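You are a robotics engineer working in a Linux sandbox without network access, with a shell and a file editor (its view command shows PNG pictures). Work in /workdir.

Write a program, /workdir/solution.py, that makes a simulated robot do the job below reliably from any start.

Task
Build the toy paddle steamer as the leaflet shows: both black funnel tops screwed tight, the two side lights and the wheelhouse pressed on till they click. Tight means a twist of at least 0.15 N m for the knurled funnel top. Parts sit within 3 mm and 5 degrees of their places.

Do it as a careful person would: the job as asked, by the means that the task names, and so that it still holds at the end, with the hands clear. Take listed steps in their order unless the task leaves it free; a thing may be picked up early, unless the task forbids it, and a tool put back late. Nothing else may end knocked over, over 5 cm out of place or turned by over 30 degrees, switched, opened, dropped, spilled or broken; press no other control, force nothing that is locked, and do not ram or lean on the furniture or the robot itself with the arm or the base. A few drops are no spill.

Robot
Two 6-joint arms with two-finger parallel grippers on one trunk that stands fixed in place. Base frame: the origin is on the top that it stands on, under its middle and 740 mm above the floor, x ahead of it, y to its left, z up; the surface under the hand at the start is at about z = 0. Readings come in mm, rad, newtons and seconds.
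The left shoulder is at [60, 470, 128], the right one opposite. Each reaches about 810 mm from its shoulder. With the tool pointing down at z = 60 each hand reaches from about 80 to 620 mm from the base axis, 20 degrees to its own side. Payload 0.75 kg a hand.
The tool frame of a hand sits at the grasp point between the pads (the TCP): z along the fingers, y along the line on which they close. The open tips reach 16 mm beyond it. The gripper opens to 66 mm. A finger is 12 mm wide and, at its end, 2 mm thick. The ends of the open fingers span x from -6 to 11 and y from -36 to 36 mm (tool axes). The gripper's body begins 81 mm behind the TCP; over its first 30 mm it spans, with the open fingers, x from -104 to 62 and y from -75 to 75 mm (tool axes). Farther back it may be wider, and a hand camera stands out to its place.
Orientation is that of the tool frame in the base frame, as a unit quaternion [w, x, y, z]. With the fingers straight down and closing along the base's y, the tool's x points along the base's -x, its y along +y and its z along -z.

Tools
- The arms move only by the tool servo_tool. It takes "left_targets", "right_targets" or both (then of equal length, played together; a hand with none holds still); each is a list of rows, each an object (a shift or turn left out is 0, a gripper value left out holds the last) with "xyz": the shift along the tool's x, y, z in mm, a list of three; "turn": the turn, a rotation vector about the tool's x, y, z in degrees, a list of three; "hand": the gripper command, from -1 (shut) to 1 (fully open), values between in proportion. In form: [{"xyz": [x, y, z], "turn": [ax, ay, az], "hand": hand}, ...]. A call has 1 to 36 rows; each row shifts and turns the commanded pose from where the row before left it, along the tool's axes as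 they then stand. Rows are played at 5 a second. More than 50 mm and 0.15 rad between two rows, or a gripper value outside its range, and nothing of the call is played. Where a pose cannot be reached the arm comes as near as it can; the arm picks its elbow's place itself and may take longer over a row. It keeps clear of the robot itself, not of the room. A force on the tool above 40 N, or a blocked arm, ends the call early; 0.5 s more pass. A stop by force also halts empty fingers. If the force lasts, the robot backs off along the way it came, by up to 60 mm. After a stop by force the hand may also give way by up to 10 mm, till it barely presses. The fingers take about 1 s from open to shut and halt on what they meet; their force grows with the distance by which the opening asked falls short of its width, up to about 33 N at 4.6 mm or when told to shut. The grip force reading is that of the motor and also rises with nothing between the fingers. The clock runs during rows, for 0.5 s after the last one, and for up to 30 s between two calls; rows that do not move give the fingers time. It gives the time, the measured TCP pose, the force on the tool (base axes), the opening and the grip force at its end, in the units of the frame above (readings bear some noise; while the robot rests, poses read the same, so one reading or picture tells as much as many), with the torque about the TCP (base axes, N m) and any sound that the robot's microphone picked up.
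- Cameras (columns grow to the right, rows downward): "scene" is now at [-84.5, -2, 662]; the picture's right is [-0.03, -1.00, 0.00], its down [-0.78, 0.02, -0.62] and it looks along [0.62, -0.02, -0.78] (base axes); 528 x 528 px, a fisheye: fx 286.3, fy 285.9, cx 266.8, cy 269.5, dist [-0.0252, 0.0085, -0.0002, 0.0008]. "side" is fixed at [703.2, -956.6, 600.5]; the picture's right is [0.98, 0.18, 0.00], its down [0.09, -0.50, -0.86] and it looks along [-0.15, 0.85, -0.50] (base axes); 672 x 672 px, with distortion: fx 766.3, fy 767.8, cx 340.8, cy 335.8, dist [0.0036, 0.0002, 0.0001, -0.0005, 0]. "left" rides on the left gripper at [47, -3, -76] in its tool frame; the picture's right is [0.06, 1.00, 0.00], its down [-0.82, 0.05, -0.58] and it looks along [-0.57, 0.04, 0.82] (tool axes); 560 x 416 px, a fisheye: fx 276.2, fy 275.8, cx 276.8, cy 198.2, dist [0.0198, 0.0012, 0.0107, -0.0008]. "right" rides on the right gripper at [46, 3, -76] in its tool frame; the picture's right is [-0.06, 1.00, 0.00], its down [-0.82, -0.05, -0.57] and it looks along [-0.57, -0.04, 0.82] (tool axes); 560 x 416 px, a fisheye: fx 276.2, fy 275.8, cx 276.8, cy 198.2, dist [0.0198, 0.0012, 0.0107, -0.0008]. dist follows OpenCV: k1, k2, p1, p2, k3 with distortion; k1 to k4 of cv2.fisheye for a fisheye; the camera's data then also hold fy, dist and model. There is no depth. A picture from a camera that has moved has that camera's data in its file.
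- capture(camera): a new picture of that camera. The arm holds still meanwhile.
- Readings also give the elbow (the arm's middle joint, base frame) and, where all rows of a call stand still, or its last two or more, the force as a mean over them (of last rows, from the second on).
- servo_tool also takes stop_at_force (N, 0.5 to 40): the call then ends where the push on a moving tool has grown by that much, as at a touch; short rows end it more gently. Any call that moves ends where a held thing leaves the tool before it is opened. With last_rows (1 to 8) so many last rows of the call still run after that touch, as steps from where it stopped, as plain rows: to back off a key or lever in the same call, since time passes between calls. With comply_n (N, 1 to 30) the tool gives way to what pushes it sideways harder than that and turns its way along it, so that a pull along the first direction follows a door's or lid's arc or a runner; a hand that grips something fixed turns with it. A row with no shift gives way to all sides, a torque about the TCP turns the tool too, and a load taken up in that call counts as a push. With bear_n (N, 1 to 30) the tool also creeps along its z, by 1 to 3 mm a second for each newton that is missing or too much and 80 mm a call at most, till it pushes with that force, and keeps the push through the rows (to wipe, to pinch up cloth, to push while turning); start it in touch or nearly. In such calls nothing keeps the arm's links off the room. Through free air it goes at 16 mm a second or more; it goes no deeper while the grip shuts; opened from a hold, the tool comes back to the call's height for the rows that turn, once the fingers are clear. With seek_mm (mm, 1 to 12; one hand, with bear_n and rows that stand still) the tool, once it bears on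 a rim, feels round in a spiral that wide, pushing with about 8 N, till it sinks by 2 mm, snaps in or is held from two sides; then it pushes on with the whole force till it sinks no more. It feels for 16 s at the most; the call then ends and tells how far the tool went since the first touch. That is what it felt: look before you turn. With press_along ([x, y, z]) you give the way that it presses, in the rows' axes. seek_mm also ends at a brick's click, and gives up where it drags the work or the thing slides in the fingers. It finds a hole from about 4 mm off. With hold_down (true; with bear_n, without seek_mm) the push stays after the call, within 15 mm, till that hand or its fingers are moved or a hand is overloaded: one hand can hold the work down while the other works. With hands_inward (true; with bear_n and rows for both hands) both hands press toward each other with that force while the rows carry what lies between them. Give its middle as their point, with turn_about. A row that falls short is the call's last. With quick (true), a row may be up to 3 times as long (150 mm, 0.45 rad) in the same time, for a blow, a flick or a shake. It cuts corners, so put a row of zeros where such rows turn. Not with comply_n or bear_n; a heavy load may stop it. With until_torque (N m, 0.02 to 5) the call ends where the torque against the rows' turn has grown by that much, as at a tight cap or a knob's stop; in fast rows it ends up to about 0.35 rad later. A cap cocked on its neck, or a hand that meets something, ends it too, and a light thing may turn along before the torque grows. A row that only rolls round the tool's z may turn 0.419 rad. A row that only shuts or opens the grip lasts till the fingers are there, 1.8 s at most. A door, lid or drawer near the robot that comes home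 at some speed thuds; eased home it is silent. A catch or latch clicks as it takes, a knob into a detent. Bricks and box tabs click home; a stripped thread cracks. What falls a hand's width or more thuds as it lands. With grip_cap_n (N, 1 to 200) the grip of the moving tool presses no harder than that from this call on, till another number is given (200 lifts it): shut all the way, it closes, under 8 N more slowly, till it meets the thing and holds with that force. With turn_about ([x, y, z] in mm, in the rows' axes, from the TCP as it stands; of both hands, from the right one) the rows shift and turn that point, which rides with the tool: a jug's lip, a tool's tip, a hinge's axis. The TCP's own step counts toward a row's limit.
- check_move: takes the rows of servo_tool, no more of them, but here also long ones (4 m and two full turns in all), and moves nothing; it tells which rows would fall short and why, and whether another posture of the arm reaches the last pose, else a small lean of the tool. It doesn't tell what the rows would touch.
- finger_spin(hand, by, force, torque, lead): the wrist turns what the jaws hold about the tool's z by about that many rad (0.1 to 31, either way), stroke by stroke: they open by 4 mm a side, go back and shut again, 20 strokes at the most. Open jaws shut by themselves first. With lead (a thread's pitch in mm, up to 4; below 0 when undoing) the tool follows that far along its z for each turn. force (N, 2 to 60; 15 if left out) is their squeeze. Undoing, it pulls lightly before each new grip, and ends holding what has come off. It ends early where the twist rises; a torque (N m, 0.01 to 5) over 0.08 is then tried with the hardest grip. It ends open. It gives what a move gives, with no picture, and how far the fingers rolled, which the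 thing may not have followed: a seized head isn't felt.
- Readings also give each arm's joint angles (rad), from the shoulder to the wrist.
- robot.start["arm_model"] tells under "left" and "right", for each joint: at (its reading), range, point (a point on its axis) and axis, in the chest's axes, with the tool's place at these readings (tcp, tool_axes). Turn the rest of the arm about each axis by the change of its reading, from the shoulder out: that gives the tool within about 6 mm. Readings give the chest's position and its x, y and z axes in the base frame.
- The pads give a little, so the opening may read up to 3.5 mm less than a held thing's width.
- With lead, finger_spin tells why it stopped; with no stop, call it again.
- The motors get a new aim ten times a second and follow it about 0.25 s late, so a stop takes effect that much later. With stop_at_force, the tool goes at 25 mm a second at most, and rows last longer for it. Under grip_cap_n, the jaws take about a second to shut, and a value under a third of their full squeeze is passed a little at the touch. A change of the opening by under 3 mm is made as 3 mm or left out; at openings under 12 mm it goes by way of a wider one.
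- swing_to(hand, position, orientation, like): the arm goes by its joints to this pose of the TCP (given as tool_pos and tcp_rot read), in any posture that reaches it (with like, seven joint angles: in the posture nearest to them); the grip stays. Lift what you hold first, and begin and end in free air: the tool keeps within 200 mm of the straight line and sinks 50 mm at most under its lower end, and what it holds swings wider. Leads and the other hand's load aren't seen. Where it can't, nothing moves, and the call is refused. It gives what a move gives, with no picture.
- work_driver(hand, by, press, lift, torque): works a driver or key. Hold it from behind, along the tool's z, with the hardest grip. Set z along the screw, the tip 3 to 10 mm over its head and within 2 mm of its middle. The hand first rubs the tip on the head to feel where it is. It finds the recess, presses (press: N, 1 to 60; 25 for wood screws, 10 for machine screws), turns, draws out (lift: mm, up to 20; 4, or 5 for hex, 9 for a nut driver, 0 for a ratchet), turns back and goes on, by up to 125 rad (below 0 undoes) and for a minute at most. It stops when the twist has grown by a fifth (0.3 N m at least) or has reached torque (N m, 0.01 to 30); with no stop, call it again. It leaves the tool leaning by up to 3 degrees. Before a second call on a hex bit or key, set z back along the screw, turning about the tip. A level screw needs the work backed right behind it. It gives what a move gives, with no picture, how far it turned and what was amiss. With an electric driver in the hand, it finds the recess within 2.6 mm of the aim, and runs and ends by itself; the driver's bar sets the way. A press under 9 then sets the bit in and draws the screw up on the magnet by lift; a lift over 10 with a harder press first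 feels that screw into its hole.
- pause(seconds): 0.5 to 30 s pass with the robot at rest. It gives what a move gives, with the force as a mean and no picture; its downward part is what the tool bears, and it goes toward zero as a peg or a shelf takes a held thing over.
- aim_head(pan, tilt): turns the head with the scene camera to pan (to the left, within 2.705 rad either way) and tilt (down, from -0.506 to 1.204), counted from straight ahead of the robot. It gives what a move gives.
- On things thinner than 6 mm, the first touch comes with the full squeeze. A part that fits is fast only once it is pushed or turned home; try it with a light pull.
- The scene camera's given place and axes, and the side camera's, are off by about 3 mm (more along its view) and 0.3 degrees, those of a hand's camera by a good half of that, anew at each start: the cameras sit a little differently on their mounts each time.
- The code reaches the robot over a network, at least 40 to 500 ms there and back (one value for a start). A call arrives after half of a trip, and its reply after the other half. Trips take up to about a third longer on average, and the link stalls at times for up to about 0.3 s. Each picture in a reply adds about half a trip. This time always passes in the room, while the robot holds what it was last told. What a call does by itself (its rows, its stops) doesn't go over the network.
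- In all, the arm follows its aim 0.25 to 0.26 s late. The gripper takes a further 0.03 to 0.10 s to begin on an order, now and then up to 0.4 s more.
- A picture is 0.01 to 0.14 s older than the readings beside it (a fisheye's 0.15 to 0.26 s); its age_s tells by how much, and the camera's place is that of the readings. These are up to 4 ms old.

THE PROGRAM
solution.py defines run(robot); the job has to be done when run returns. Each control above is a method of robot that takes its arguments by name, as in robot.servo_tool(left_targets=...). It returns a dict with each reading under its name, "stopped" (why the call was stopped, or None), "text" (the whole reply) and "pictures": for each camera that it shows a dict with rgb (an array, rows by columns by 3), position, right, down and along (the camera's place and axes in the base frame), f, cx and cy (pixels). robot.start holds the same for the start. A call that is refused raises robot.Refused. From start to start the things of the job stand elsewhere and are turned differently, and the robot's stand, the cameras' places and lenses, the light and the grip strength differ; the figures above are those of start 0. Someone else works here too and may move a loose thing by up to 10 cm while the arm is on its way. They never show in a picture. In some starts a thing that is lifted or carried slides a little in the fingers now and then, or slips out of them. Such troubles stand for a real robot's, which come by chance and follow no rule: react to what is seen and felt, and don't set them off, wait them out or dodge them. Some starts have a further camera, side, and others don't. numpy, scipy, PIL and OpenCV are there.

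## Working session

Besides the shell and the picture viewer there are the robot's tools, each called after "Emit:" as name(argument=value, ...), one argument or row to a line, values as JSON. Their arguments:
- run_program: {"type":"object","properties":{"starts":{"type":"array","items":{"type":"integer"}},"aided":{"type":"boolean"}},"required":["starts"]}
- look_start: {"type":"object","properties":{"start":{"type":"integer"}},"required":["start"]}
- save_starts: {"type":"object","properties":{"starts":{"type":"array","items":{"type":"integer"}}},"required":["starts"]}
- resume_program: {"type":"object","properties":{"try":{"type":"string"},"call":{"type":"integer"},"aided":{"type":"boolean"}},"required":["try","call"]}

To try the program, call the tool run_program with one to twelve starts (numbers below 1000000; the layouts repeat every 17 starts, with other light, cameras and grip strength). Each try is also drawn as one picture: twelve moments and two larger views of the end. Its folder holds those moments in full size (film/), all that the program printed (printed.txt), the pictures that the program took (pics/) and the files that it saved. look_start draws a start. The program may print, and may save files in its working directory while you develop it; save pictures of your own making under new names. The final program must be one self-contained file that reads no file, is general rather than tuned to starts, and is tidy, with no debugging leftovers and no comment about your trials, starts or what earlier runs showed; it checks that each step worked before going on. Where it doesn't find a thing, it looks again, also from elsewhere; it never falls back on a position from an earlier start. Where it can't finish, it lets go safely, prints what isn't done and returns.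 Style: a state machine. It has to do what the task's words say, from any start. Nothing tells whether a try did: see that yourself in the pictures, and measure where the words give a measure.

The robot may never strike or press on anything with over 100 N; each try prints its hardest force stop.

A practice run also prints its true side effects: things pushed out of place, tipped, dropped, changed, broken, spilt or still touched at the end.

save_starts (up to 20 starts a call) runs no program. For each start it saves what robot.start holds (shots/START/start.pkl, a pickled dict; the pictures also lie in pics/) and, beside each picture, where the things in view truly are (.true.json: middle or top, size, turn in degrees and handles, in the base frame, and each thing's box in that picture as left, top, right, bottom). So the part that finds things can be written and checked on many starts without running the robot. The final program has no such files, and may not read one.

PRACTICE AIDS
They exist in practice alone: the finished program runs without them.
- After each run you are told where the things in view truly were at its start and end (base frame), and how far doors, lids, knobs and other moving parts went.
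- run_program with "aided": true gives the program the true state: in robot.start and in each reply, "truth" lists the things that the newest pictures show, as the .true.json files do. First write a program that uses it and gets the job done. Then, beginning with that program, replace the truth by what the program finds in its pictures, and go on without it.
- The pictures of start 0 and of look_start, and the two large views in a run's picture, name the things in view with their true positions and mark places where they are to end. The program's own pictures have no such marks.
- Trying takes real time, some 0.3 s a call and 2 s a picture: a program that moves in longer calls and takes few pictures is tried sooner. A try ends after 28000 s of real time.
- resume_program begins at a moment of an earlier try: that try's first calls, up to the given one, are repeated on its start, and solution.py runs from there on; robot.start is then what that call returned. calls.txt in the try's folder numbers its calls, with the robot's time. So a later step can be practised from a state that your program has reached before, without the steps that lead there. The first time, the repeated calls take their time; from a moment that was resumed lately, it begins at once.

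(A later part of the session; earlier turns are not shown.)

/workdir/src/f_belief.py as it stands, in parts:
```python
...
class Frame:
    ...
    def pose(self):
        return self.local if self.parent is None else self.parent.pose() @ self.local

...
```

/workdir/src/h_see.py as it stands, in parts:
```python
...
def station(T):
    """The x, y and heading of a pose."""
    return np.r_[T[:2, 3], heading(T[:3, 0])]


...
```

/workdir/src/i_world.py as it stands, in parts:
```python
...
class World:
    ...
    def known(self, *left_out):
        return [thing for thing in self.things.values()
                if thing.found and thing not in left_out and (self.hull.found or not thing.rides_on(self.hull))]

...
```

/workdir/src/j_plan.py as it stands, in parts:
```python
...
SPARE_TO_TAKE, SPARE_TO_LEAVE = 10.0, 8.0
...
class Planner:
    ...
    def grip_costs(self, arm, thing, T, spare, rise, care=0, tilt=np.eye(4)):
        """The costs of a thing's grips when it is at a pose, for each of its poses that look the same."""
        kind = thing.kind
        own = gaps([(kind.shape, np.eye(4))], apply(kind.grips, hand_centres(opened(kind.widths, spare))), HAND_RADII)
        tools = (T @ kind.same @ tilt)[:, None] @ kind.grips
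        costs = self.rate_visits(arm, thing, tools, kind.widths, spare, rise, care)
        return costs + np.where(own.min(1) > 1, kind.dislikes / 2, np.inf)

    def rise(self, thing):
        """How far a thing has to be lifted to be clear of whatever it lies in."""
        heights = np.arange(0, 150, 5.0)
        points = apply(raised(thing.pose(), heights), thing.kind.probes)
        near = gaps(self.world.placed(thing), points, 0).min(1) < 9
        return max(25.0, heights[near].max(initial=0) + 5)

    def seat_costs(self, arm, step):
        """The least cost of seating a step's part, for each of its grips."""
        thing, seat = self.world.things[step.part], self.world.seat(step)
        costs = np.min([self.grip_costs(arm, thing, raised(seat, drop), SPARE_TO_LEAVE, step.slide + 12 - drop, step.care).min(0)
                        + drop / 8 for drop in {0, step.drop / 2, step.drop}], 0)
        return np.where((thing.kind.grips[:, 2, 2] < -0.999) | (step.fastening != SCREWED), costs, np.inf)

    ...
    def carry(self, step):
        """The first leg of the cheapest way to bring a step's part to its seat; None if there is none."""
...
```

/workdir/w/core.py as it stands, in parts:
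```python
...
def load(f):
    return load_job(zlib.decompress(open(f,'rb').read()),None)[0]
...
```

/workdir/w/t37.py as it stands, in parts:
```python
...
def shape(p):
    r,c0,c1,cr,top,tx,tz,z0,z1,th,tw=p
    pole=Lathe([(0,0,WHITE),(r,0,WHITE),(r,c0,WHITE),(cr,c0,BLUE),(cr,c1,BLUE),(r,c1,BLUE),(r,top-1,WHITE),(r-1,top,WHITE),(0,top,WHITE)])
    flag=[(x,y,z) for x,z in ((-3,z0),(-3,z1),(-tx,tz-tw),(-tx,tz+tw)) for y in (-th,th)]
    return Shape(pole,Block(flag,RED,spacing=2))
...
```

```bash
cd /workdir; cat src/h_see.py src/i_world.py
```

```text
# ---------------------------------------------------------------------------
# Seeing: fitting the things' shapes to a picture
# ---------------------------------------------------------------------------

HARD_TO_FIT = [kind.shape for kind in FURNITURE + (HULL,)]
FEWEST_EDGES = 12


class Fit:
    """The pose near a guess at which a shape best fits a picture.

    The body lists that shape and what rides on it, each with its pose on the first.
    Twists are about the shape's origin, in the camera's axes; cov says how far to search.
    Lenience lowers the score that counts as good, for a thing that has proved hard to see.
    """

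    def __init__(self, picture, camera, body, guess, others, lenience, cov, prior=None):
        self.picture, self.camera, self.body, self.others, self.lenience = picture, camera, body, others, lenience
        self.guess = inverse(camera) @ guess
        self.twist, self.score, self.count = np.zeros(6), 0.0, 0
        self.outline = self.trace(2.5)
        blur = self.blur(self.outline, cov) if len(self.outline) >= FEWEST_EDGES else 0
        self.searched = blur > 1.5
        if self.searched:
            self.search(cov)
            self.outline = self.trace(2.5)
        if len(self.outline) >= FEWEST_EDGES:
            self.refine(cov if prior is None else prior, min(blur, self.size() / 4))

    def pose(self):
        return self.camera @ nudged(self.guess, self.twist)

    def trace(self, spacing):
        placed = [(shape, self.pose() @ T) for shape, T in self.body]
        return Outline(self.picture, self.camera, placed + self.others, spacing)

    def size(self):
        return np.sqrt(self.outline.pixels.var(0).sum())

    def slopes(self, outline):
        slopes = outline.slopes()
        return np.hstack([slopes, np.cross(outline.seen_at - self.guess[:3, 3] - self.twist[:3], slopes)])

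    def blur(self, outline, cov):
        """How many pixels the edges may be off."""
        slopes = self.slopes(outline)
        return np.sqrt(np.percentile(((slopes @ cov) * slopes).sum(1), 80))

    def search(self, cov):
        """Narrows a cloud of poses down to those that have the right paints beside the edges."""
        random = np.random.default_rng(0)
        size = self.size()
        outline = self.trace(size / 6) if size > 20 else self.outline
        weight, mean = np.linalg.inv(cov), np.zeros(6)
        for _ in range(9 if len(outline) else 0):
            blur = self.blur(outline, cov)
            if blur < 0.9:
                break
            count = int(np.clip(100 + 900 * blur / size, 150, 900))
            twists = mean + random.standard_normal((count, 6)) @ np.linalg.cholesky(cov).T
            pixels = self.picture.project(apply(nudged(self.guess, twists), outline.points))
            side = max(1.8, min(0.6 * blur, 0.25 * size, 9))
            score = outline.agreement(pixels, side).mean(1) - 0.002 * ((twists @ weight) * twists).sum(1)
            best = twists[np.argsort(score)[-14:]]
            mean, cov = best.mean(0), np.cov(best.T) + 0.06 * cov
        self.twist = mean

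    def refine(self, cov, blur):
        """Draws the outline onto the picture's edges, allowing for a shape that looks a little fat or thin."""
        prior = np.pad(np.linalg.inv(cov), (0, 1))
        prior[6, 6] = 0.3 ** -2
        state = np.r_[self.twist, 0]
        for reach in [reach for reach in (10, 7, 5) if reach < blur] + [4, 3, 2, 2]:
            outline = self.outline
            offsets, sure, lit = outline.measure(reach)
            slopes = np.c_[self.slopes(outline), outline.own[0] * 1.0 - outline.own[1]]
            wanted = offsets + slopes[:, :6] @ state[:6]
            for _ in range(2):
                misfit = wanted - slopes @ state
                weighted = slopes.T * sure / (1 + (misfit / (0.45 * reach)) ** 2) ** 2 / max(0.7, reach / 5) ** 2
                weight, pull = weighted @ slopes, weighted @ wanted
                state = np.linalg.solve(weight + prior, pull)
            self.twist = state[:6]
            outline.move(nudged(self.guess, self.twist))
        self.misfit, self.sure = wanted - slopes @ state, sure
        self.count = lit.sum()
        self.score = (sure * np.exp(-0.5 * self.misfit ** 2)).sum() / max(self.count, 1)
        fat = weight[:6, 6] / (weight[6, 6] + prior[6, 6])
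        self.weight, self.pull = weight[:6, :6] - np.outer(fat, weight[6, :6]), pull[:6] - fat * pull[6]

    @property
    def good(self):
        return self.score > (0.27 if self.body[0][0] in HARD_TO_FIT else 0.36 - self.lenience) + 2.5 / max(self.count, 1)


class View:
    """A picture, the frame of the camera that took it, and what can be learnt from the two."""

    def __init__(self, world, camera, picture):
        self.world, self.camera, self.picture = world, camera, picture
        self.fits = {}
        u, v = np.meshgrid(np.arange(2, picture.width, 4), np.arange(2, picture.height, 4))
        pixels, eye = np.c_[u.ravel(), v.ravel()], camera.pose()
        hits = Hits(world.arm_shapes(), eye[:3, 3], picture.rays(pixels) @ eye[:3, :3].T)
        covered = ((hits.body >= 0) | ~picture.inside(pixels, 3)).reshape(u.shape)
        self.covered = cv2.resize(cv2.dilate(np.uint8(covered), np.ones((3, 3), np.uint8)),
                                  (picture.width, picture.height), interpolation=cv2.INTER_NEAREST)

    def around(self, thing):
        """All that may hide a thing or lie behind it."""
        return self.world.placed(*self.world.family(thing)) + self.world.arm_shapes()

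    def size(self, thing):
        """Roughly how many pixels across a thing shows; 0 if it is out of view."""
        points = apply(inverse(self.camera.pose()) @ thing.pose(), thing.kind.probes)
        pixels = self.picture.project(points)
        pixels = pixels[self.picture.inside(pixels)]
        return np.sqrt(pixels.var(0).sum()) if len(pixels) > 3 else 0

    def learn(self, frame, body, others, rough, cov=None, jolt=None):
        """Fits a body that rides on the frame, and learns from it if the fit is good.

        A rough shape misleads most about its distance. A poor fit is tried again as if after a jolt.
        """
        belief = self.world.belief
        slope = belief.relative(frame, self.camera)
        shape, camera = body[0][0], self.camera.pose()
        sight = apply(inverse(camera) @ frame.pose(), shape.centre)
        blur = rough + norm(sight) / 2000
        noise = np.diag(sigmas(blur, blur / max(shape.radius, 40)) ** 2)
        noise[:3, :3] += np.outer(sight, sight) * (5 * rough / shape.radius) ** 2
        prior = slope @ belief.cov @ slope.T + noise
        fitted = partial(Fit, self.picture, camera, body, frame.pose(), others, frame.lenience)
        fit = fitted(2 * prior if cov is None else cov, prior)
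        if fit.score < 0.55 and fit.searched:
            fit = max(fit, fitted(1e-6 * prior, prior), key=lambda fit: fit.score - 2.5 / max(fit.count, 1))
        if jolt is not None and fit.score < 0.55 and fit.count > 30:
            root = slope[:, frame.span] * jolt
            prior = prior + root @ root.T
            jolted = fitted(2 * prior, prior)
            if jolted.good and jolted.score > fit.score + 0.07 and jolted.count > 0.6 * fit.count:
                frame.loosen(jolt)
                fit = jolted
        if fit.good:
            belief.learn(slope, noise, fit.weight, fit.pull)
        return fit

    def follow(self, thing, cov=None):
        jolt = None if thing.kind in FURNITURE else thing.jolt()
        fit = self.learn(thing, self.world.body(thing), self.around(thing), thing.kind.rough, cov, jolt)
        self.fits[thing] = fit
        if self.near(fit):
            thing.trust += 0.5 * (fit.score - thing.trust)
        return fit.good

    def calibrate(self, arm):
        """Finds how the camera sits on its mount, from the open fingers."""
        arm.calibrated = self.learn(arm.tool, [(OPEN_FINGERS, np.eye(4))], [], 0.1).good

    def follow_all(self, things):
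        sizes = {thing: self.size(thing) for thing in things if thing.found}
        for thing in sorted(sizes, key=lambda thing: (thing.kind in FURNITURE, -sizes[thing])):
            if sizes[thing] > 7:
                self.follow(thing)

    def take_stock(self, arm):
        """Follows what is known, gives up on what is plainly gone, and looks for what is missing."""
        things = [thing for thing in self.world.things.values() if thing.kind not in (EASEL, BIN)]
        known = [thing for thing in self.world.known() if thing in things]
        self.follow_all(known)
        if self.lost():
            arm.tool.loosen(sigmas(4, 0.02))
            self.follow_all([thing for thing in known if not self.saw(thing)])
        for thing in known:
            excused = self.saw_boat() if thing.kind is HULL else thing.kind in FURNITURE or thing.parent is not None
            if self.missed(thing) and not excused:
                (self.hunt if thing.kind is HULL else self.reconsider)(thing)
                thing.found = not self.gone(thing)
        if not all(thing.found for thing in things):
            self.discover([thing for thing in things if not thing.found or thing.parent is None and thing.trust < 0.68
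                           and thing.kind not in FURNITURE + (HULL,)])

    def lost(self):
        """Whether most of what should show is missed, so that the camera is not where it is believed to be."""
        things = [thing for thing, fit in self.fits.items() if thing.kind not in FURNITURE and self.near(fit)]
        return sum(map(self.missed, things)) > max(1, sum(map(self.saw, things)))

    @staticmethod
    def near(fit):
        """Whether a fit was made from near, and not at the picture's blurred rim."""
        return fit.count > 22 and norm(fit.guess[:3, 3]) < min(380, 1.5 * fit.guess[2, 3])

    def gone(self, thing):
        """Whether a thing's place is in plain view, without the thing."""
        return self.fits[thing].score < 0.22 and self.near(self.fits[thing])

    def reconsider(self, thing):
        """Finds a thing afresh from its patch of paint, in case it rests otherwise than was thought."""
        kind, eye = thing.kind, self.camera.pose()[:3, 3]
        thing.found = False
        patches = [(paint, count, rays) for paint in kind.patches for count, rays, _ in self.blobs(paint)
                   if (Hits([thing.placed()], eye, rays).body == 0).mean() > 0.3]
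        thing.found = True
        rivals = [self.try_pose(thing, T, 2 + 0.1 * kind.shape.radius) for patch in patches for T in self.guesses(kind, *patch)]
        best = max([fit for fit in rivals if fit.good and self.fits_in(thing, fit.pose())],
                   key=lambda fit: fit.score, default=None)
        better = best is not None and best.score > self.try_pose(thing, thing.pose(), 1.5).score + 0.05
        if better:
            self.adopt(thing, best.pose())
        return better

    def hunt(self, thing):
        """Looks all round its last place for a large thing that may have been pushed or turned."""
        T = thing.pose()
        for reach, turns in ((0, (0, -0.25, 0.25, -0.5, 0.5)), (45, (0, -0.4, 0.4)), (90, (0, -0.4, 0.4))):
            places = np.unique((reach * turn(2, np.arange(8) * np.pi / 4)[:, :3, 0]).round(), axis=0)
            fits = [self.try_pose(thing, nudged(T, np.r_[place, 0, 0, yaw]), 20) for place in places for yaw in turns]
            best = max(fits, key=lambda fit: fit.score * (fit.count > 80))
            if best.count > 80 and best.score > 0.5:
                self.adopt(thing, station_poses(station(best.pose())))
                return

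    def saw(self, thing):
        return thing in self.fits and self.fits[thing].good

    def saw_boat(self, *left_out):
        """Whether the hull showed, or a large part that sits on it."""
        return any(self.saw(thing) for thing in self.world.family(self.world.hull) if thing.kind.large and thing not in left_out)

    def left_its_place(self, thing):
        fit = self.try_pose(thing, thing.pose(), 1)
        return fit.count > 22 and not fit.good

    def missed(self, thing):
        """Whether a thing should have shown well, but is not where it is believed to be."""
        return thing in self.fits and self.fits[thing].count > 22 and not self.fits[thing].good

    def blobs(self, paint):
        """Patches of a paint that nothing known accounts for, the largest first.

        Each comes as its pixel count, some of its rays, and whether it is in whole view.
        """
        for v, u in self.picture.regions(paint):
            sample = np.random.default_rng(0).choice(len(u), min(len(u), 150), replace=False)
            pixels = np.c_[u, v][sample]
            camera = self.camera.pose()
            rays = self.picture.rays(pixels) @ camera[:3, :3].T
            hits = Hits(self.world.placed() + self.world.arm_shapes(), camera[:3, 3], rays)
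            known = np.isin(hits.paint, (paint, UNSEEN, HOLE, PALE, STEEL) + (GLOSSY_BLACK,) * (paint == BLACK)) | ~self.picture.inside(pixels, 0)
            if known.mean() < 0.6 and rays[~known, 2].max() < -0.25:
                yield len(u) * (1 - known.mean()), rays[~known], not self.covered[v, u].any()

    def guesses(self, kind, paint, count, rays):
        """Poses in which a kind of thing would make such a patch."""
        eye = self.camera.pose()[:3, 3]
        x, z, usual_area = kind.patches[paint]
        for rest in kind.rests:
            height, floor = apply(rest, (x, 0, z))[2], 0
            for _ in range(3):
                points = eye + rays * ((floor + height - eye[2]) / rays[:, 2:])
                middle = points.mean(0)
                floor = self.world.floor(middle) + 8 * (kind in PLATES)
            area = count * (norm(middle - eye) / self.picture.focal[0]) ** 2
            if not (0.25 < area / usual_area < 2.4 and on_table(middle)):
                continue
            if kind in FURNITURE:
                near = points[points[:, 0] < np.percentile(points[:, 0], 50)]
                yield pose((middle[0] - x, middle[1], 0))
                yield pose(((points.min(0) + points.max(0)) / 2 - (x, 0, 0)) * (1, 1, 0))
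                yield pose((near[:, 0].min() - kind.shape.low[0], near[:, 1].mean(), 0))
                continue
            along = heading(np.linalg.svd(points - middle, full_matrices=False)[2][0])
            turns = 1 if kind.round and abs(rest[2, 2]) > 0.5 else 2 if kind.large else 8
            for yaw in along + np.arange(turns) * 2 * np.pi / turns:
                T = turn(2, yaw) @ rest
                yield pose(middle - apply(T, (x, 0, z))) @ T

    def try_pose(self, thing, T, shift):
        """Fits a thing that lies somewhere near a pose."""
        to_camera = twist_map(np.zeros(3), self.camera.pose()[:3, :3].T)
        root = to_camera * resting_sigmas(thing.kind, T, shift)
        return Fit(self.picture, self.camera.pose(), self.world.body(thing), T, self.around(thing), thing.lenience,
                   root @ root.T)

    def adopt(self, thing, T):
        """Takes a thing to rest at about this pose, and fits it there."""
        thing.put(None, T, resting_sigmas(thing.kind, T, 50))
        root = twist_map(np.zeros(3), self.camera.pose()[:3, :3].T) * sigmas(0.3, 0.003)
        thing.found = self.follow(thing, root @ root.T)

    def discover(self, things):
        """Looks for things that are missing or in doubt, the large ones first.

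        A part that is not in whole view is too easily mistaken, and is only marked for another look.
        """
        for large in (True, False):
            for paint in PAINTS:
                wanted = [thing for thing in things if paint in thing.kind.patches and thing.kind.large == large]
                for count, rays, whole in self.blobs(paint) if wanted else ():
                    kinds = {thing.kind: thing for thing in sorted(wanted[::-1], key=lambda thing: -thing.trust * thing.found)
                             if whole and thing.kind not in FURNITURE + (HULL,) or not thing.found}
                    fits = [(self.try_pose(thing, T, 2 + 0.1 * kind.shape.radius), thing)
                            for kind, thing in kinds.items() for T in self.guesses(kind, paint, count, rays)]
                    fit, thing = max([(fit, thing) for fit, thing in fits if self.convincing(fit, thing, rays)],
                                     key=lambda pair: pair[0].score, default=(None, None))
                    if fit is None or thing.found and fit.score < thing.trust + 0.1:
                        continue
                    if thing.kind in FURNITURE or whole and norm(fit.guess[:3, 3]) < 330 + 4 * thing.kind.shape.radius:
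                        self.adopt(thing, fit.pose())
                        thing.trust = fit.score
                    elif not thing.found:
                        thing.put(None, fit.pose(), 0)

    def convincing(self, fit, thing, rays):
        """Whether a fit is good, covers the patch, and leaves the thing outside all others."""
        T = fit.pose()
        covered = (Hits([(thing.kind.shape, T)], fit.camera[:3, 3], rays).body == 0).mean()
        if thing.kind in FURNITURE or not fit.good or covered < 0.7:
            return thing.kind in FURNITURE and fit.good and covered > 0.55
        least = 0.68 if thing.kind is TOP else 0.42 + 4 / fit.count
        return self.fits_in(thing, T) and (thing.kind.large or fit.score > least - 1.5 * thing.lenience)

    def fits_in(self, thing, T):
        """Whether a thing at this pose is outside all others; a tray's thin rim does not count."""
        others = [other.placed() for other in self.world.known(thing) if other.kind not in TRAYS]
        apart = min((norm(apply(T, thing.kind.shape.centre) - apply(S, shape.centre)) for shape, S in others), default=99)
        return apart > 14 and gaps(others, apply(T, thing.kind.probes), 0).min() > -4


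def station(T):
    """The x, y and heading of a pose."""
    return np.r_[T[:2, 3], heading(T[:3, 0])]


def station_poses(stations):
    return pose(stations * (1, 1, 0)) @ turn(2, stations[..., 2])


# ---------------------------------------------------------------------------
# The world as the robot knows it
# ---------------------------------------------------------------------------

class World:
    def __init__(self, start):
        self.belief = Belief()
        self.arms = [Arm(self.belief, name, start) for name in ("left", "right")]
        self.head = Frame(self.belief, sigma=sigmas(3.5, 0.006))
        self.things = {name: Thing(self.belief, name, kind) for name, kind in THINGS.items()}
        self.hull = self.things["hull"]
        self.gains = {}

    def other(self, arm):
        return self.arms[self.arms[0] is arm]

    def known(self, *left_out):
        return [thing for thing in self.things.values()
                if thing.found and thing not in left_out and (self.hull.found or not thing.rides_on(self.hull))]

    def family(self, thing):
        """A thing and all that rides on it."""
        return [thing] + [other for other in self.things.values() if other.found and other.rides_on(thing)]

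    def body(self, thing):
        return [(member.kind.shape, inverse(thing.pose()) @ member.pose()) for member in self.family(thing)]

    def placed(self, *left_out):
        return [thing.placed() for thing in self.known(*left_out)]

    def seat(self, step):
        """Where a step's part belongs, even if the part that carries it is not on the boat yet."""
        base = self.things[step.base]
        if base is self.hull or base.rides_on(self.hull):
            return base.pose() @ step.seat
        return self.seat(next(earlier for earlier in STEPS if earlier.part == step.base)) @ step.seat

    def seated(self, step):
        """Whether a step's part is where it belongs."""
        thing, seat = self.things[step.part], self.seat(step)
        twist = difference(thing.pose(), seat)
        axis = min(between(thing.pose()[:3, 2], (seat @ same)[:3, 2]) for same in thing.kind.same)
        return norm(twist[:3]) < 2.5 and (axis if thing.kind.round else norm(twist[3:])) < 0.07

    def likely_place(self, thing):
        """Where a thing was last, or else the middle of the tray for things of its size."""
        if thing.pose()[:3, 3].any():
            return np.r_[apply(thing.pose(), thing.kind.shape.centre)[:2], 15]
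        tray = self.things["big tray" if thing.kind.large or thing.kind in (BOILER, WHEEL) else "small tray"]
        return np.r_[tray.pose()[:2, 3], 15] if tray.found and thing is not self.hull else np.array([500.0, 0, 15])

    def arm_shapes(self):
        return [pair for arm in self.arms for pair in arm.placed()]

    def floor(self, place):
        """The height of the table, tray or boat on which something at this place would lie."""
        trays = [thing.placed() for thing in self.known() if thing.kind in TRAYS]
        boat = [thing.placed() for thing in self.known() if thing in self.family(self.hull)]
        rays = unit(np.array([(x, y, -1000.0) for x in (-7, 0, 7) for y in (-7, 0, 7)]))
        tray, boat = (1000 - np.minimum(Hits(below, np.r_[place[:2], 1000], rays).depth, 1000) for below in (trays, boat))
        return np.median(np.maximum(np.minimum(tray, TRAY_FLOOR), boat))

    def tray_wall_under(self, thing):
        """The tray whose wall a round thing stands astride of, if any."""
        T = thing.pose()
        for tray in self.known() if thing.kind.round and T[2, 2] > 0.9 and T[2, 3] < 9 else ():
            beyond = np.abs(apply(inverse(tray.pose()), T[:3, 3])) - tray.kind.shape.high
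            if tray.kind in TRAYS and -6.5 < beyond[:2].max() < 3.5:
                return tray
        return None

    def view(self, name, data):
        """Takes in a picture from the head's camera or a hand's."""
        picture = Picture(data)
        arm = next((arm for arm in self.arms if arm.name == name), None)
        if arm:
            arm.note_pose(picture.read_pose @ inverse(arm.mount))
            camera = arm.camera
        else:
            camera = self.head
            camera.put(None, picture.read_pose, sigmas(3.5, 0.006))
        gain, weight = self.gains.get(name, (np.ones(3), 0))
        new_gain, new_weight = picture.cast(camera.pose(), gain)
        self.gains[name] = gain + (new_gain - gain) * new_weight / (weight + new_weight), min(weight + new_weight, 8)
        picture.balance(self.gains[name][0])
        view = View(self, camera, picture)
        if arm and not arm.calibrated and arm.width > FULL_OPENING - 0.5:
            view.calibrate(arm)
        return view
```

```bash
cd /workdir/w; cat > t40.py <<'E'
from core import *
import sys
job=load('../runs/027_start36/s0650_choose.pkl');w=job.world;p=job.planner;p.restless=0
th=job.part;print(th.pose())
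for t in w.known(): print(t.name,station(t.pose())*(1,1,57.3))
for arm in w.arms:
    c=p.grip_costs(arm,th,th.pose(),SPARE_TO_TAKE,p.rise(th));print(arm.name,c.min(),p.rise(th), p.seat_costs(arm,job.step).min())
    if c.min()<np.inf:
        for k in np.argsort(c.min(0))[:5]: print('  ',c[:,k].min(),np.degrees(np.arccos(-th.kind.grips[k,2,2])))
print(p.carry(job.step))
for t in w.known():
    if t is not th: t.found=False
arm=w.arms[0]
for r in range(600,780,15):
    T=pose((60+r*np.cos(.6),470-r*np.sin(.6),0))
    c=p.grip_costs(arm,th,T,SPARE_TO_TAKE,25);k=c.min(0).argmin();print(r,c.min().round(1),np.degrees(np.arccos(-th.kind.grips[k,2,2])).round(), [(int(np.degrees(np.arccos(-th.kind.grips[k,2,2])).round()),c[:,k].min().round(1)) for k in range(c.shape[1]) if c[:,k].min()<99])
E
python t40.py
```

```text
[[ -0.93  -0.37   0.02 623.91]
 [  0.37  -0.93  -0.01   8.32]
 [  0.02  -0.     1.    -0.65]
 [  0.     0.     0.     1.  ]]
hull [316.58 207.1   66.41]
big tray [ 556.67 -464.59    4.33]
small tray [554.79 198.75  -0.02]
easel [ 126.44 -179.2     1.66]
first bin [341.73 508.76  -1.04]
second bin [ 338.12 -723.13   -0.72]
boiler [ 316.13  207.48 -143.61]
paddle wheel [265.24  90.58 -55.16]
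deck [316.93 207.61  66.92]
cabin [317.18 207.24  66.45]
roof [316.84 207.74  66.53]
green light [376.03 243.36 126.41]
red light [302.58 275.26  36.41]
aft funnel [ 305.63  181.58 -113.61]
fore funnel [ 327.97  233.42 -173.61]
aft top [305.29 181.73 -68.6 ]
fore top [623.91   8.32 158.48]
wheelhouse [664.37  99.47 138.07]
sailor [586.   260.61 103.83]
captain [ 611.06  153.43 -144.18]
life ring [526.42 254.73 131.05]
mast [463.53 260.8   90.43]
left 112.37501489659178 25.0 0.4138252741179198
   112.37501489659178 50.00000000000001
   inf 140.0
   inf 119.99999999999997
   inf 130.0
   inf 99.99999999999999
right inf 25.0 inf
None
600 0.8 10.0 [(40, np.float64(1.9)), (30, np.float64(1.4)), (20, np.float64(1.1)), (10, np.float64(1.3)), (10, np.float64(0.8)), (20, np.float64(1.7)), (30, np.float64(5.0)), (40, np.float64(8.1))]
615 1.0 10.0 [(40, np.float64(1.9)), (30, np.float64(1.5)), (20, np.float64(1.2)), (10, np.float64(2.1)), (10, np.float64(1.0)), (20, np.float64(1.7)), (30, np.float64(5.0)), (40, np.float64(8.0))]
630 1.4 20.0 [(40, np.float64(1.9)), (30, np.float64(1.5)), (20, np.float64(1.4)), (20, np.float64(1.7)), (30, np.float64(4.9)), (40, np.float64(8.0))]
645 1.6 30.0 [(40, np.float64(1.9)), (30, np.float64(1.6)), (20, np.float64(1.8)), (20, np.float64(1.7)), (30, np.float64(4.9)), (40, np.float64(8.0))]
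660 1.6 30.0 [(40, np.float64(2.0)), (30, np.float64(1.6)), (20, np.float64(3.9)), (20, np.float64(2.8)), (30, np.float64(4.9)), (40, np.float64(7.9))]
675 1.8 30.0 [(40, np.float64(2.0)), (30, np.float64(1.8)), (30, np.float64(4.9)), (40, np.float64(7.8))]
690 2.1 40.0 [(40, np.float64(2.1)), (30, np.float64(3.1)), (30, np.float64(5.4)), (40, np.float64(7.7))]
705 2.1 40.0 [(40, np.float64(2.1)), (40, np.float64(7.7))]
720 3.3 40.0 [(40, np.float64(3.3)), (40, np.float64(7.8))]
735 110.2 50.0 []
750 110.4 50.0 []
765 inf 140.0 []
```

```bash
cd /workdir; cat src/g_arm.py src/l_drive.py
```

```text
# ---------------------------------------------------------------------------
# The arms: kinematics, bulk, and what is known of their errors
# ---------------------------------------------------------------------------

UPPER_ARM, FOREARM, HAND = np.array([59.5, 0, 300]), 300.0, 199.8
LOWEST = np.array([-2.2, -1.7, 0.45, -2.9, 0.3, -2.9])
HIGHEST = np.array([2.2, 1.17, 2.9, 2.9, 2.08, 2.9])
STIFFNESS = np.array([43, 265, 227, 10.4, 90, 10.4]) * 1000
WANDER = sigmas(0.5, 0.0018)
FULL_OPENING = 66.0
TIP = np.array([PAD_MIDDLE, 0, 16])


def chain(q):
    """The frames of the six joints and of the tool, from the shoulder."""
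    frames, T = [], np.eye(4)
    links = [(0, 0, 0), (0, 0, 0), UPPER_ARM, (0, 0, FOREARM), (0, 0, 0), (0, 0, 0)]
    for joint, (axis, link) in enumerate(zip((2, 1, 1, 2, 1, 2), links)):
        T = T @ pose(link) @ turn(axis, q[..., joint])
        frames.append(T)
    return frames + [T @ pose((0, 0, HAND))]


def wrist_reach(q):
    """How far the wrist is in front of the arm's upright axis."""
    return (UPPER_ARM[0] * np.cos(q[..., 1]) + UPPER_ARM[2] * np.sin(q[..., 1])
            + FOREARM * np.sin(q[..., 1] + q[..., 2]))


def joint_twists(frames):
    """Each joint's motion as a twist about the origin, one column for each."""
    axes = np.array([T[:3, axis] for T, axis in zip(frames, (2, 1, 1, 2, 1, 2))])
    return np.hstack([np.cross([T[:3, 3] for T in frames[:6]], axes), axes]).T


def solve(T):
    """Joint angles for tool poses given from the shoulder; the elbow is straight where they are too far."""
    wrist = T[..., :3, 3] - HAND * T[..., :3, 2]
    upper, crook = norm(UPPER_ARM), np.arctan2(UPPER_ARM[0], UPPER_ARM[2])
    bend = np.arccos(np.clip(((wrist ** 2).sum(-1) - upper ** 2 - FOREARM ** 2) / (2 * upper * FOREARM), -1, 1))
    swivel = heading(wrist)
    shoulder = (np.arctan2(np.hypot(wrist[..., 0], wrist[..., 1]), wrist[..., 2]) - crook
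                - np.arctan2(FOREARM * np.sin(bend), upper + FOREARM * np.cos(bend)))
    M = turn(1, -shoulder - bend - crook) @ turn(2, -swivel) @ T
    return np.stack([swivel, shoulder, bend + crook, np.arctan2(M[..., 1, 2], M[..., 0, 2]),
                     np.arccos(np.clip(M[..., 2, 2], -1, 1)), np.arctan2(M[..., 2, 1], -M[..., 2, 0])], -1)


# A finger's sections: (z, least x, most x, inner y, outer y), with y counted from the opening.
FINGER = np.array([(16, -1.6, 8.6, 0, 0.1), (-14, -12.7, 14.2, 3.1, 14.5), (-40, -22.3, 19.1, 5.7, 27),
                   (-46, -27.5, 27, 6.6, 28.5), (-81, -22, 25, 8, 28.5)])
HAND_BOXES = [((-25, 22), (-75, 75), (-108, -81)), ((-38, 18), (-30, 30), (-170, -87)),
              ((-22, 22), (-32, 32), (-222, -170)), ((-114, -61), (-23, 23), (-139, -93)),
              ((-65, -35), (-12, 12), (-135, -112)), ((42, 62), (-10, 10), (-94, -74)),
              ((20, 50), (-10, 10), (-110, -88))]


def finger_blocks(side, opening, tip_paint, margin):
    corners = [[(x, side * (y + opening / 2), row[0]) for x in row[1:3] for y in row[3:]] for row in FINGER]
    return [Block(corners[0] + corners[1], tip_paint, margin=margin, spacing=1),
            Block(corners[1] + corners[2], UNSEEN, margin=margin, spacing=20),
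            Block(corners[2] + corners[3] + corners[4], UNSEEN, margin=2 * margin, spacing=20)]


def hand_balls():
    """Balls (x, y, z, radius, side) that cover the hand; a side of +1 or -1 moves with that finger."""
    balls = []
    for z in (15.4, 11, 5, -2, -10, -19, -29, -40, -52, -68):
        low, high, inner, outer = (np.interp(-z, -FINGER[:, 0], FINGER[:, k]) for k in range(1, 5))
        radius = max(1, (outer - inner) / 2)
        for x in np.linspace(low + radius, high - radius, 2 if z > 6 else 3):
            balls += [(x, side * (inner + radius), z - max(0, z + radius - 16), radius, side) for side in (-1, 1)]
    for spans in HAND_BOXES:
        half = min(14, *((high - low) / 2 for low, high in spans))
        steps = [np.linspace(low + half, high - half, int((high - low) / (1.7 * half) + 0.3)) for low, high in spans]
        balls += [(*centre, 1.2 * half, 0) for centre in zip(*grid(*steps))]
    return np.array(balls)


BALLS = hand_balls()
PALM = Shape(*(box(*spans, UNSEEN, spacing=30) for spans in HAND_BOXES))
FINGERS = {side: Shape(*finger_blocks(side, 0, UNSEEN, 0.6)) for side in (-1, 1)}
OPEN_FINGERS = Shape(*finger_blocks(-1, FULL_OPENING, BLACK, 0), *finger_blocks(1, FULL_OPENING, BLACK, 0))
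LINK = Shape(rod(36, -30, 320, UNSEEN, spacing=30))
FOOT = Shape(rod(115, -128, -100, UNSEEN, spacing=30), rod(70, -100, 40, UNSEEN, spacing=30))
UPPER_BALLS = np.array([(0, 0, z, 24) for z in range(80, 241, 32)] + [(5, 0, 290, 50), (55, 0, 300, 55)], float)
FORE_BALLS = np.array([(0, 0, z, 36) for z in (60, 100, 140, 180, 220, 260, 300)], float)
LINK_RADII = np.r_[UPPER_BALLS[:, 3], FORE_BALLS[:, 3]] + 8


def hand_centres(opening):
    """The balls' centres in the tool's frame, for one opening or for many."""
    return BALLS[:, :3] + np.multiply.outer(opening, np.outer(BALLS[:, 4], [0, 0.5, 0]))


class Joints(Frame):
    """The tool's pose from the shoulder: joint angles as read, plus unknown offsets."""

    def __init__(self, belief, base):
        super().__init__(belief, base, sigma=np.array([0.025, 0.025, 0.03, 0.05, 0.05, 0.05]))
        self.read, self.offset = np.zeros(6), np.zeros(6)

    def own_slope(self, above):
        return joint_twists([above @ T for T in chain(self.read + self.offset)])

    def nudge(self, change):
        self.offset = self.offset + change
        self.local = chain(self.read + self.offset)[6]


class Arm:
    """Where an arm, its tool and its camera truly are; angles are counted as the motors read them."""

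    def __init__(self, belief, name, start):
        self.name, self.side = name, 1 if name == "left" else -1
        self.shoulder = pose((60, 470 * self.side, 128))
        self.base = Frame(belief, None, self.shoulder, sigmas(5, 0.01))
        self.joints = Joints(belief, self.base)
        self.tool = Frame(belief, self.joints, sigma=WANDER)
        mount = inverse(self.read_pose(start)) @ camera_pose(start["pictures"][name])
        self.camera = Frame(belief, self.tool, mount, sigmas(2, 0.005))
        self.mount = mount
        self.held, self.calibrated = None, False
        self.note(start)

    def read_pose(self, reply):
        w, x, y, z = reply[self.name + "_tcp_rot"]
        return pose(reply[self.name + "_tool_pos"], Rotation.from_quat([x, y, z, w]).as_matrix())

    def note(self, reply):
        self.width, self.readings = reply[self.name + "_width"], reply[self.name + "_joint angles"]
        self.note_pose(self.read_pose(reply))

    def note_pose(self, read_pose):
        """Takes a new reading; what the arm's model misses is forgotten as the posture changes."""
        q = solve(inverse(self.shoulder) @ read_pose)
        kept = np.exp(-(norm(q - self.joints.read) / 0.5) ** 1.3)
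        self.joints.read = q
        self.joints.nudge(0)
        tool, cov = self.tool, self.tool.belief.cov
        tool.local = nudged(np.eye(4), kept * difference(tool.local, np.eye(4)))
        cov[tool.span] *= kept
        cov[:, tool.span] *= kept
        tool.loosen(WANDER * np.sqrt(1 - kept ** 2))

    @property
    def q(self):
        return self.joints.read

    def angles(self, T):
        """The readings at which the tool truly has these poses."""
        return solve(inverse(self.base.local) @ T @ inverse(self.tool.local)) - self.joints.offset

    def frames(self, q):
        """The true frames of the upper arm, the forearm and the tool at these readings."""
        frames = chain(q + self.joints.offset)
        return [self.base.local @ T for T in (frames[1], frames[2], frames[6] @ self.tool.local)]

    def link_centres(self, q):
        upper, fore, _ = self.frames(q)
        return np.concatenate([apply(upper, UPPER_BALLS[:, :3]), apply(fore, FORE_BALLS[:, :3])], -2)

    def leeway(self, q):
        """How far these postures are from the nearest end of a joint, or from a straight elbow."""
        return np.minimum(np.minimum(q - LOWEST, HIGHEST - q).min(-1), q[..., 2] + self.joints.offset[2] - 0.4)

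    def placed(self):
        upper, fore, tool = self.frames(self.q)
        return [(FOOT, self.shoulder), (LINK, upper), (LINK, fore), (PALM, tool)] + [
            (shape, tool @ pose((0, side * self.width / 2, 0))) for side, shape in FINGERS.items()]


# ---------------------------------------------------------------------------
# Moving an arm whose joints sag and stick
# ---------------------------------------------------------------------------

MOST_ROWS = 36
LIGHT_GRIP, FULL_GRIP = 16, 200
SNUG_TWIST, TIGHT_TWIST = 0.09, 0.22
RUB_STROKE = 3.5


class Setback(Exception):
    """Something did not go as planned; the job takes stock and tries again."""


class NoPath(Setback):
    pass


def play(q):
    """How far each joint may stay behind its aim before it moves; more where it bears more."""
    reach = np.linalg.norm(chain(q)[6][..., :2, 3], axis=-1)
    return (np.multiply.outer(np.maximum(reach - 300, 0), [0, 0.0275, 0.013, 0, 0, 0]) + [5.7, 6, 4.5, 1.5, 1.5, 2.5]) / 1000


def sag(q):
    """How far the aim has to lead the joints for the arm's own weight."""
    return play(q) * [0, -1, -1, 0, 0, 0] + [0, -0.007, -0.0045, 0, 0.001, 0]


def rows_through(aims):
    """Rows for servo_tool that lead through joint angles, split where they would be too long."""
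    poses = chain(aims)[6]
    rows = []
    for k, move in enumerate(inverse(poses[:-1]) @ poses[1:]):
        count = 1 + int(max(norm(move[:3, 3]) / 47, norm(rotvec(move[:3, :3])) / 0.14))
        part = chain(np.linspace(aims[k], aims[k + 1], count + 1))[6]
        rows += [{"xyz": T[:3, 3].tolist(), "turn": np.degrees(rotvec(T[:3, :3])).tolist()}
                 for T in inverse(part[:-1]) @ part[1:]]
    return rows


class Drive:
    """Commands one arm. A joint follows its aim with a bias, and with some play on each change of direction."""

    def __init__(self, robot, world, arm):
        self.robot, self.world, self.arm = robot, world, arm
        self.aim, self.bias, self.edge = arm.q, np.zeros(6), np.zeros(6)
        self.heard, self.drags = "", []

    def call(self, control, **arguments):
        try:
            reply = getattr(self.robot, control)(**arguments)
        except self.robot.Refused as refusal:
            raise Setback(str(refusal))
        for arm in self.world.arms:
            arm.note(reply)
        self.heard += str(reply.get("heard", ""))
        return reply

    def clicked(self):
        return "snap" in self.heard or "click" in self.heard

    def servo(self, rows, **options):
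        """Plays rows; the aim is lost where they are stopped or fall short."""
        for first in range(0, len(rows), MOST_ROWS):
            reply = self.call("servo_tool", **{self.arm.name + "_targets": rows[first:first + MOST_ROWS]}, **options)
            if reply["stopped"] or "out of reach" in reply["text"]:
                self.fix_aim()
                if reply["stopped"] or len(rows) > 4:
                    raise Setback(reply["stopped"] or "out of reach")
        return reply

    def command(self, aims, opening=None, **options):
        rows = rows_through(np.vstack([self.aim, aims]))
        if opening is not None:
            rows[0]["hand"] = 2 * float(opening) / FULL_OPENING - 1
        self.aim = aims[-1]
        self.servo(rows, **options)

    def fingers(self, opening, force=FULL_GRIP):
        self.servo([{"hand": 2 * float(opening) / FULL_OPENING - 1}], grip_cap_n=force)

    def roll(self, angle):
        """Rolls the hand about its own axis, and tells by how much the twist exceeds that of free turning."""
        count = 1 + int(abs(angle) / 0.35)
        self.aim = self.aim + np.r_[np.zeros(5), angle]
        self.edge[5] = np.sign(angle)
        reply = self.servo([{"turn": [0, 0, float(np.degrees(angle / count))]}] * count)
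        twist = -np.dot(reply[self.arm.name + "_torque"], self.arm.tool.pose()[:3, 2])
        excess = twist - np.median(self.drags or twist)
        if angle > 0 and excess < SNUG_TWIST:
            self.drags.append(twist)
        return excess

    def lead(self, q):
        return q + sag(q) + self.bias + self.edge * play(q)

    def learn_bias(self, gain):
        error = self.aim - self.lead(self.arm.q)
        if np.abs(error).max() > 0.07:
            self.fix_aim()
        else:
            self.bias = np.clip(self.bias + gain * error, -0.045, 0.045)

    def fix_aim(self):
        """Sets the arm's aim outright, to stay where it is; rows only ever shift the aim."""
        self.aim, self.edge = self.arm.q, np.zeros(6)
        aim = self.lead(self.arm.q)
        T = self.arm.shoulder @ chain(aim)[6]
        x, y, z, w = Rotation.from_matrix(T[:3, :3]).as_quat().tolist()
        with suppress(Setback):
            self.call("swing_to", hand=self.arm.name, position=T[:3, 3].tolist(), orientation=[w, x, y, z],
                      like=self.arm.readings)
            self.aim = aim

    def travel(self, path, opening=None):
        """Goes through free air along postures, one for each row."""
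        moves = np.diff(np.vstack([self.arm.q, path]), axis=0)
        edges = np.clip(moves / 0.02, -0.7, 0.7)
        self.edge = edges[-1]
        self.command(path + sag(path) + self.bias + edges * play(path), opening)
        self.learn_bias(0.3)

    def slide(self, T, pace=8.0, opening=None, free=True, **options):
        """Moves the tool in a straight line to a pose, by so many mm a row, as far as the arm reaches."""
        arm = self.arm
        start = arm.tool.pose()
        twist = difference(T, start)
        shares = np.linspace(0, 1, 2 + int(max(norm(twist[:3]), 100 * norm(twist[3:])) / pace))[1:]
        path = arm.angles(nudged(start, np.outer(shares, twist)))
        able = (arm.leeway(path) > min(arm.leeway(arm.q), 0) - 0.05) & (np.abs(path - arm.q).max(1) < 1.5)
        path = path[np.logical_and.accumulate(able)] if able[0] else arm.q[None]
        change = path[-1] - arm.q
        self.edge = np.where(np.abs(change) > 0.2 * play(arm.q), np.sign(change), self.edge)
        self.command(self.lead(path), opening, **options)
        if free:
            self.learn_bias(0.5)

    def miss(self, T, point):
        """How far a point that rides with the tool is from its place at a pose; sideways counts most."""
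        now = self.arm.tool.pose()
        off = apply(T, point) - apply(now, point)
        return max(norm(off[:2]), abs(off[2]) / 3, 35 * norm(difference(T, now)[3:]))

    def settle(self, T, tolerance, point=TIP, tries=6):
        """Corrects the tool's pose till it is within a tolerance; the wrist alone makes the finest moves."""
        arm = self.arm
        for attempt in range(tries):
            if self.miss(T, point) < tolerance * (1 + 0.12 * attempt):
                break
            now = arm.tool.pose()
            off = apply(T, point) - apply(now, point)
            wrist = self.jacobian(apply(now, point))[:, 3:5]
            turns = np.linalg.solve(wrist[:2].T @ wrist[:2] + 400 * np.eye(2), wrist[:2].T @ off[:2])
            twist = wrist @ turns
            rest = max(norm(off[:2] - twist[:2]), abs(off[2] - twist[2]) / 3,
                       35 * norm(difference(T, now)[3:] - twist[3:]))
            if rest < 0.85 * tolerance:
                self.command((self.aim + np.r_[0, 0, 0, turns, 0])[None])
            else:
                self.slide(T)

    def jacobian(self, point):
        """How each joint moves a point that rides with the tool."""
        arm = self.arm
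        frames = [pose(-point) @ arm.base.local @ T for T in chain(arm.q + arm.joints.offset)]
        return joint_twists(frames)

    def give(self):
        """By how many mm the tool yields to one newton from below."""
        return (self.jacobian(self.arm.tool.pose()[:3, 3])[2] ** 2 / STIFFNESS).sum()

    def push(self, point, force, rows=2):
        """Leans straight down on a point of whatever the hand touches, by aiming each joint past its place."""
        q = self.arm.q
        strain = -force * self.jacobian(point)[2] / STIFFNESS
        self.edge = np.where(np.abs(strain) > 0.2 * play(q), np.sign(strain), 0)
        self.command(np.linspace(self.aim, self.lead(q) + strain, rows + 1)[1:])

    def rub(self, point, aside):
        """Rubs a point to and fro with the wrist, while the soft forearm draws it so many mm aside."""
        levers = np.linalg.norm(self.jacobian(point)[:3, 3:5], axis=0)
        turns = np.c_[np.full(12, aside), RUB_STROKE * np.sin(np.arange(1, 13) * np.pi / 2 - np.pi / 4)] / levers
        self.command(self.aim + np.pad(turns, ((0, 1), (3, 1))))
```

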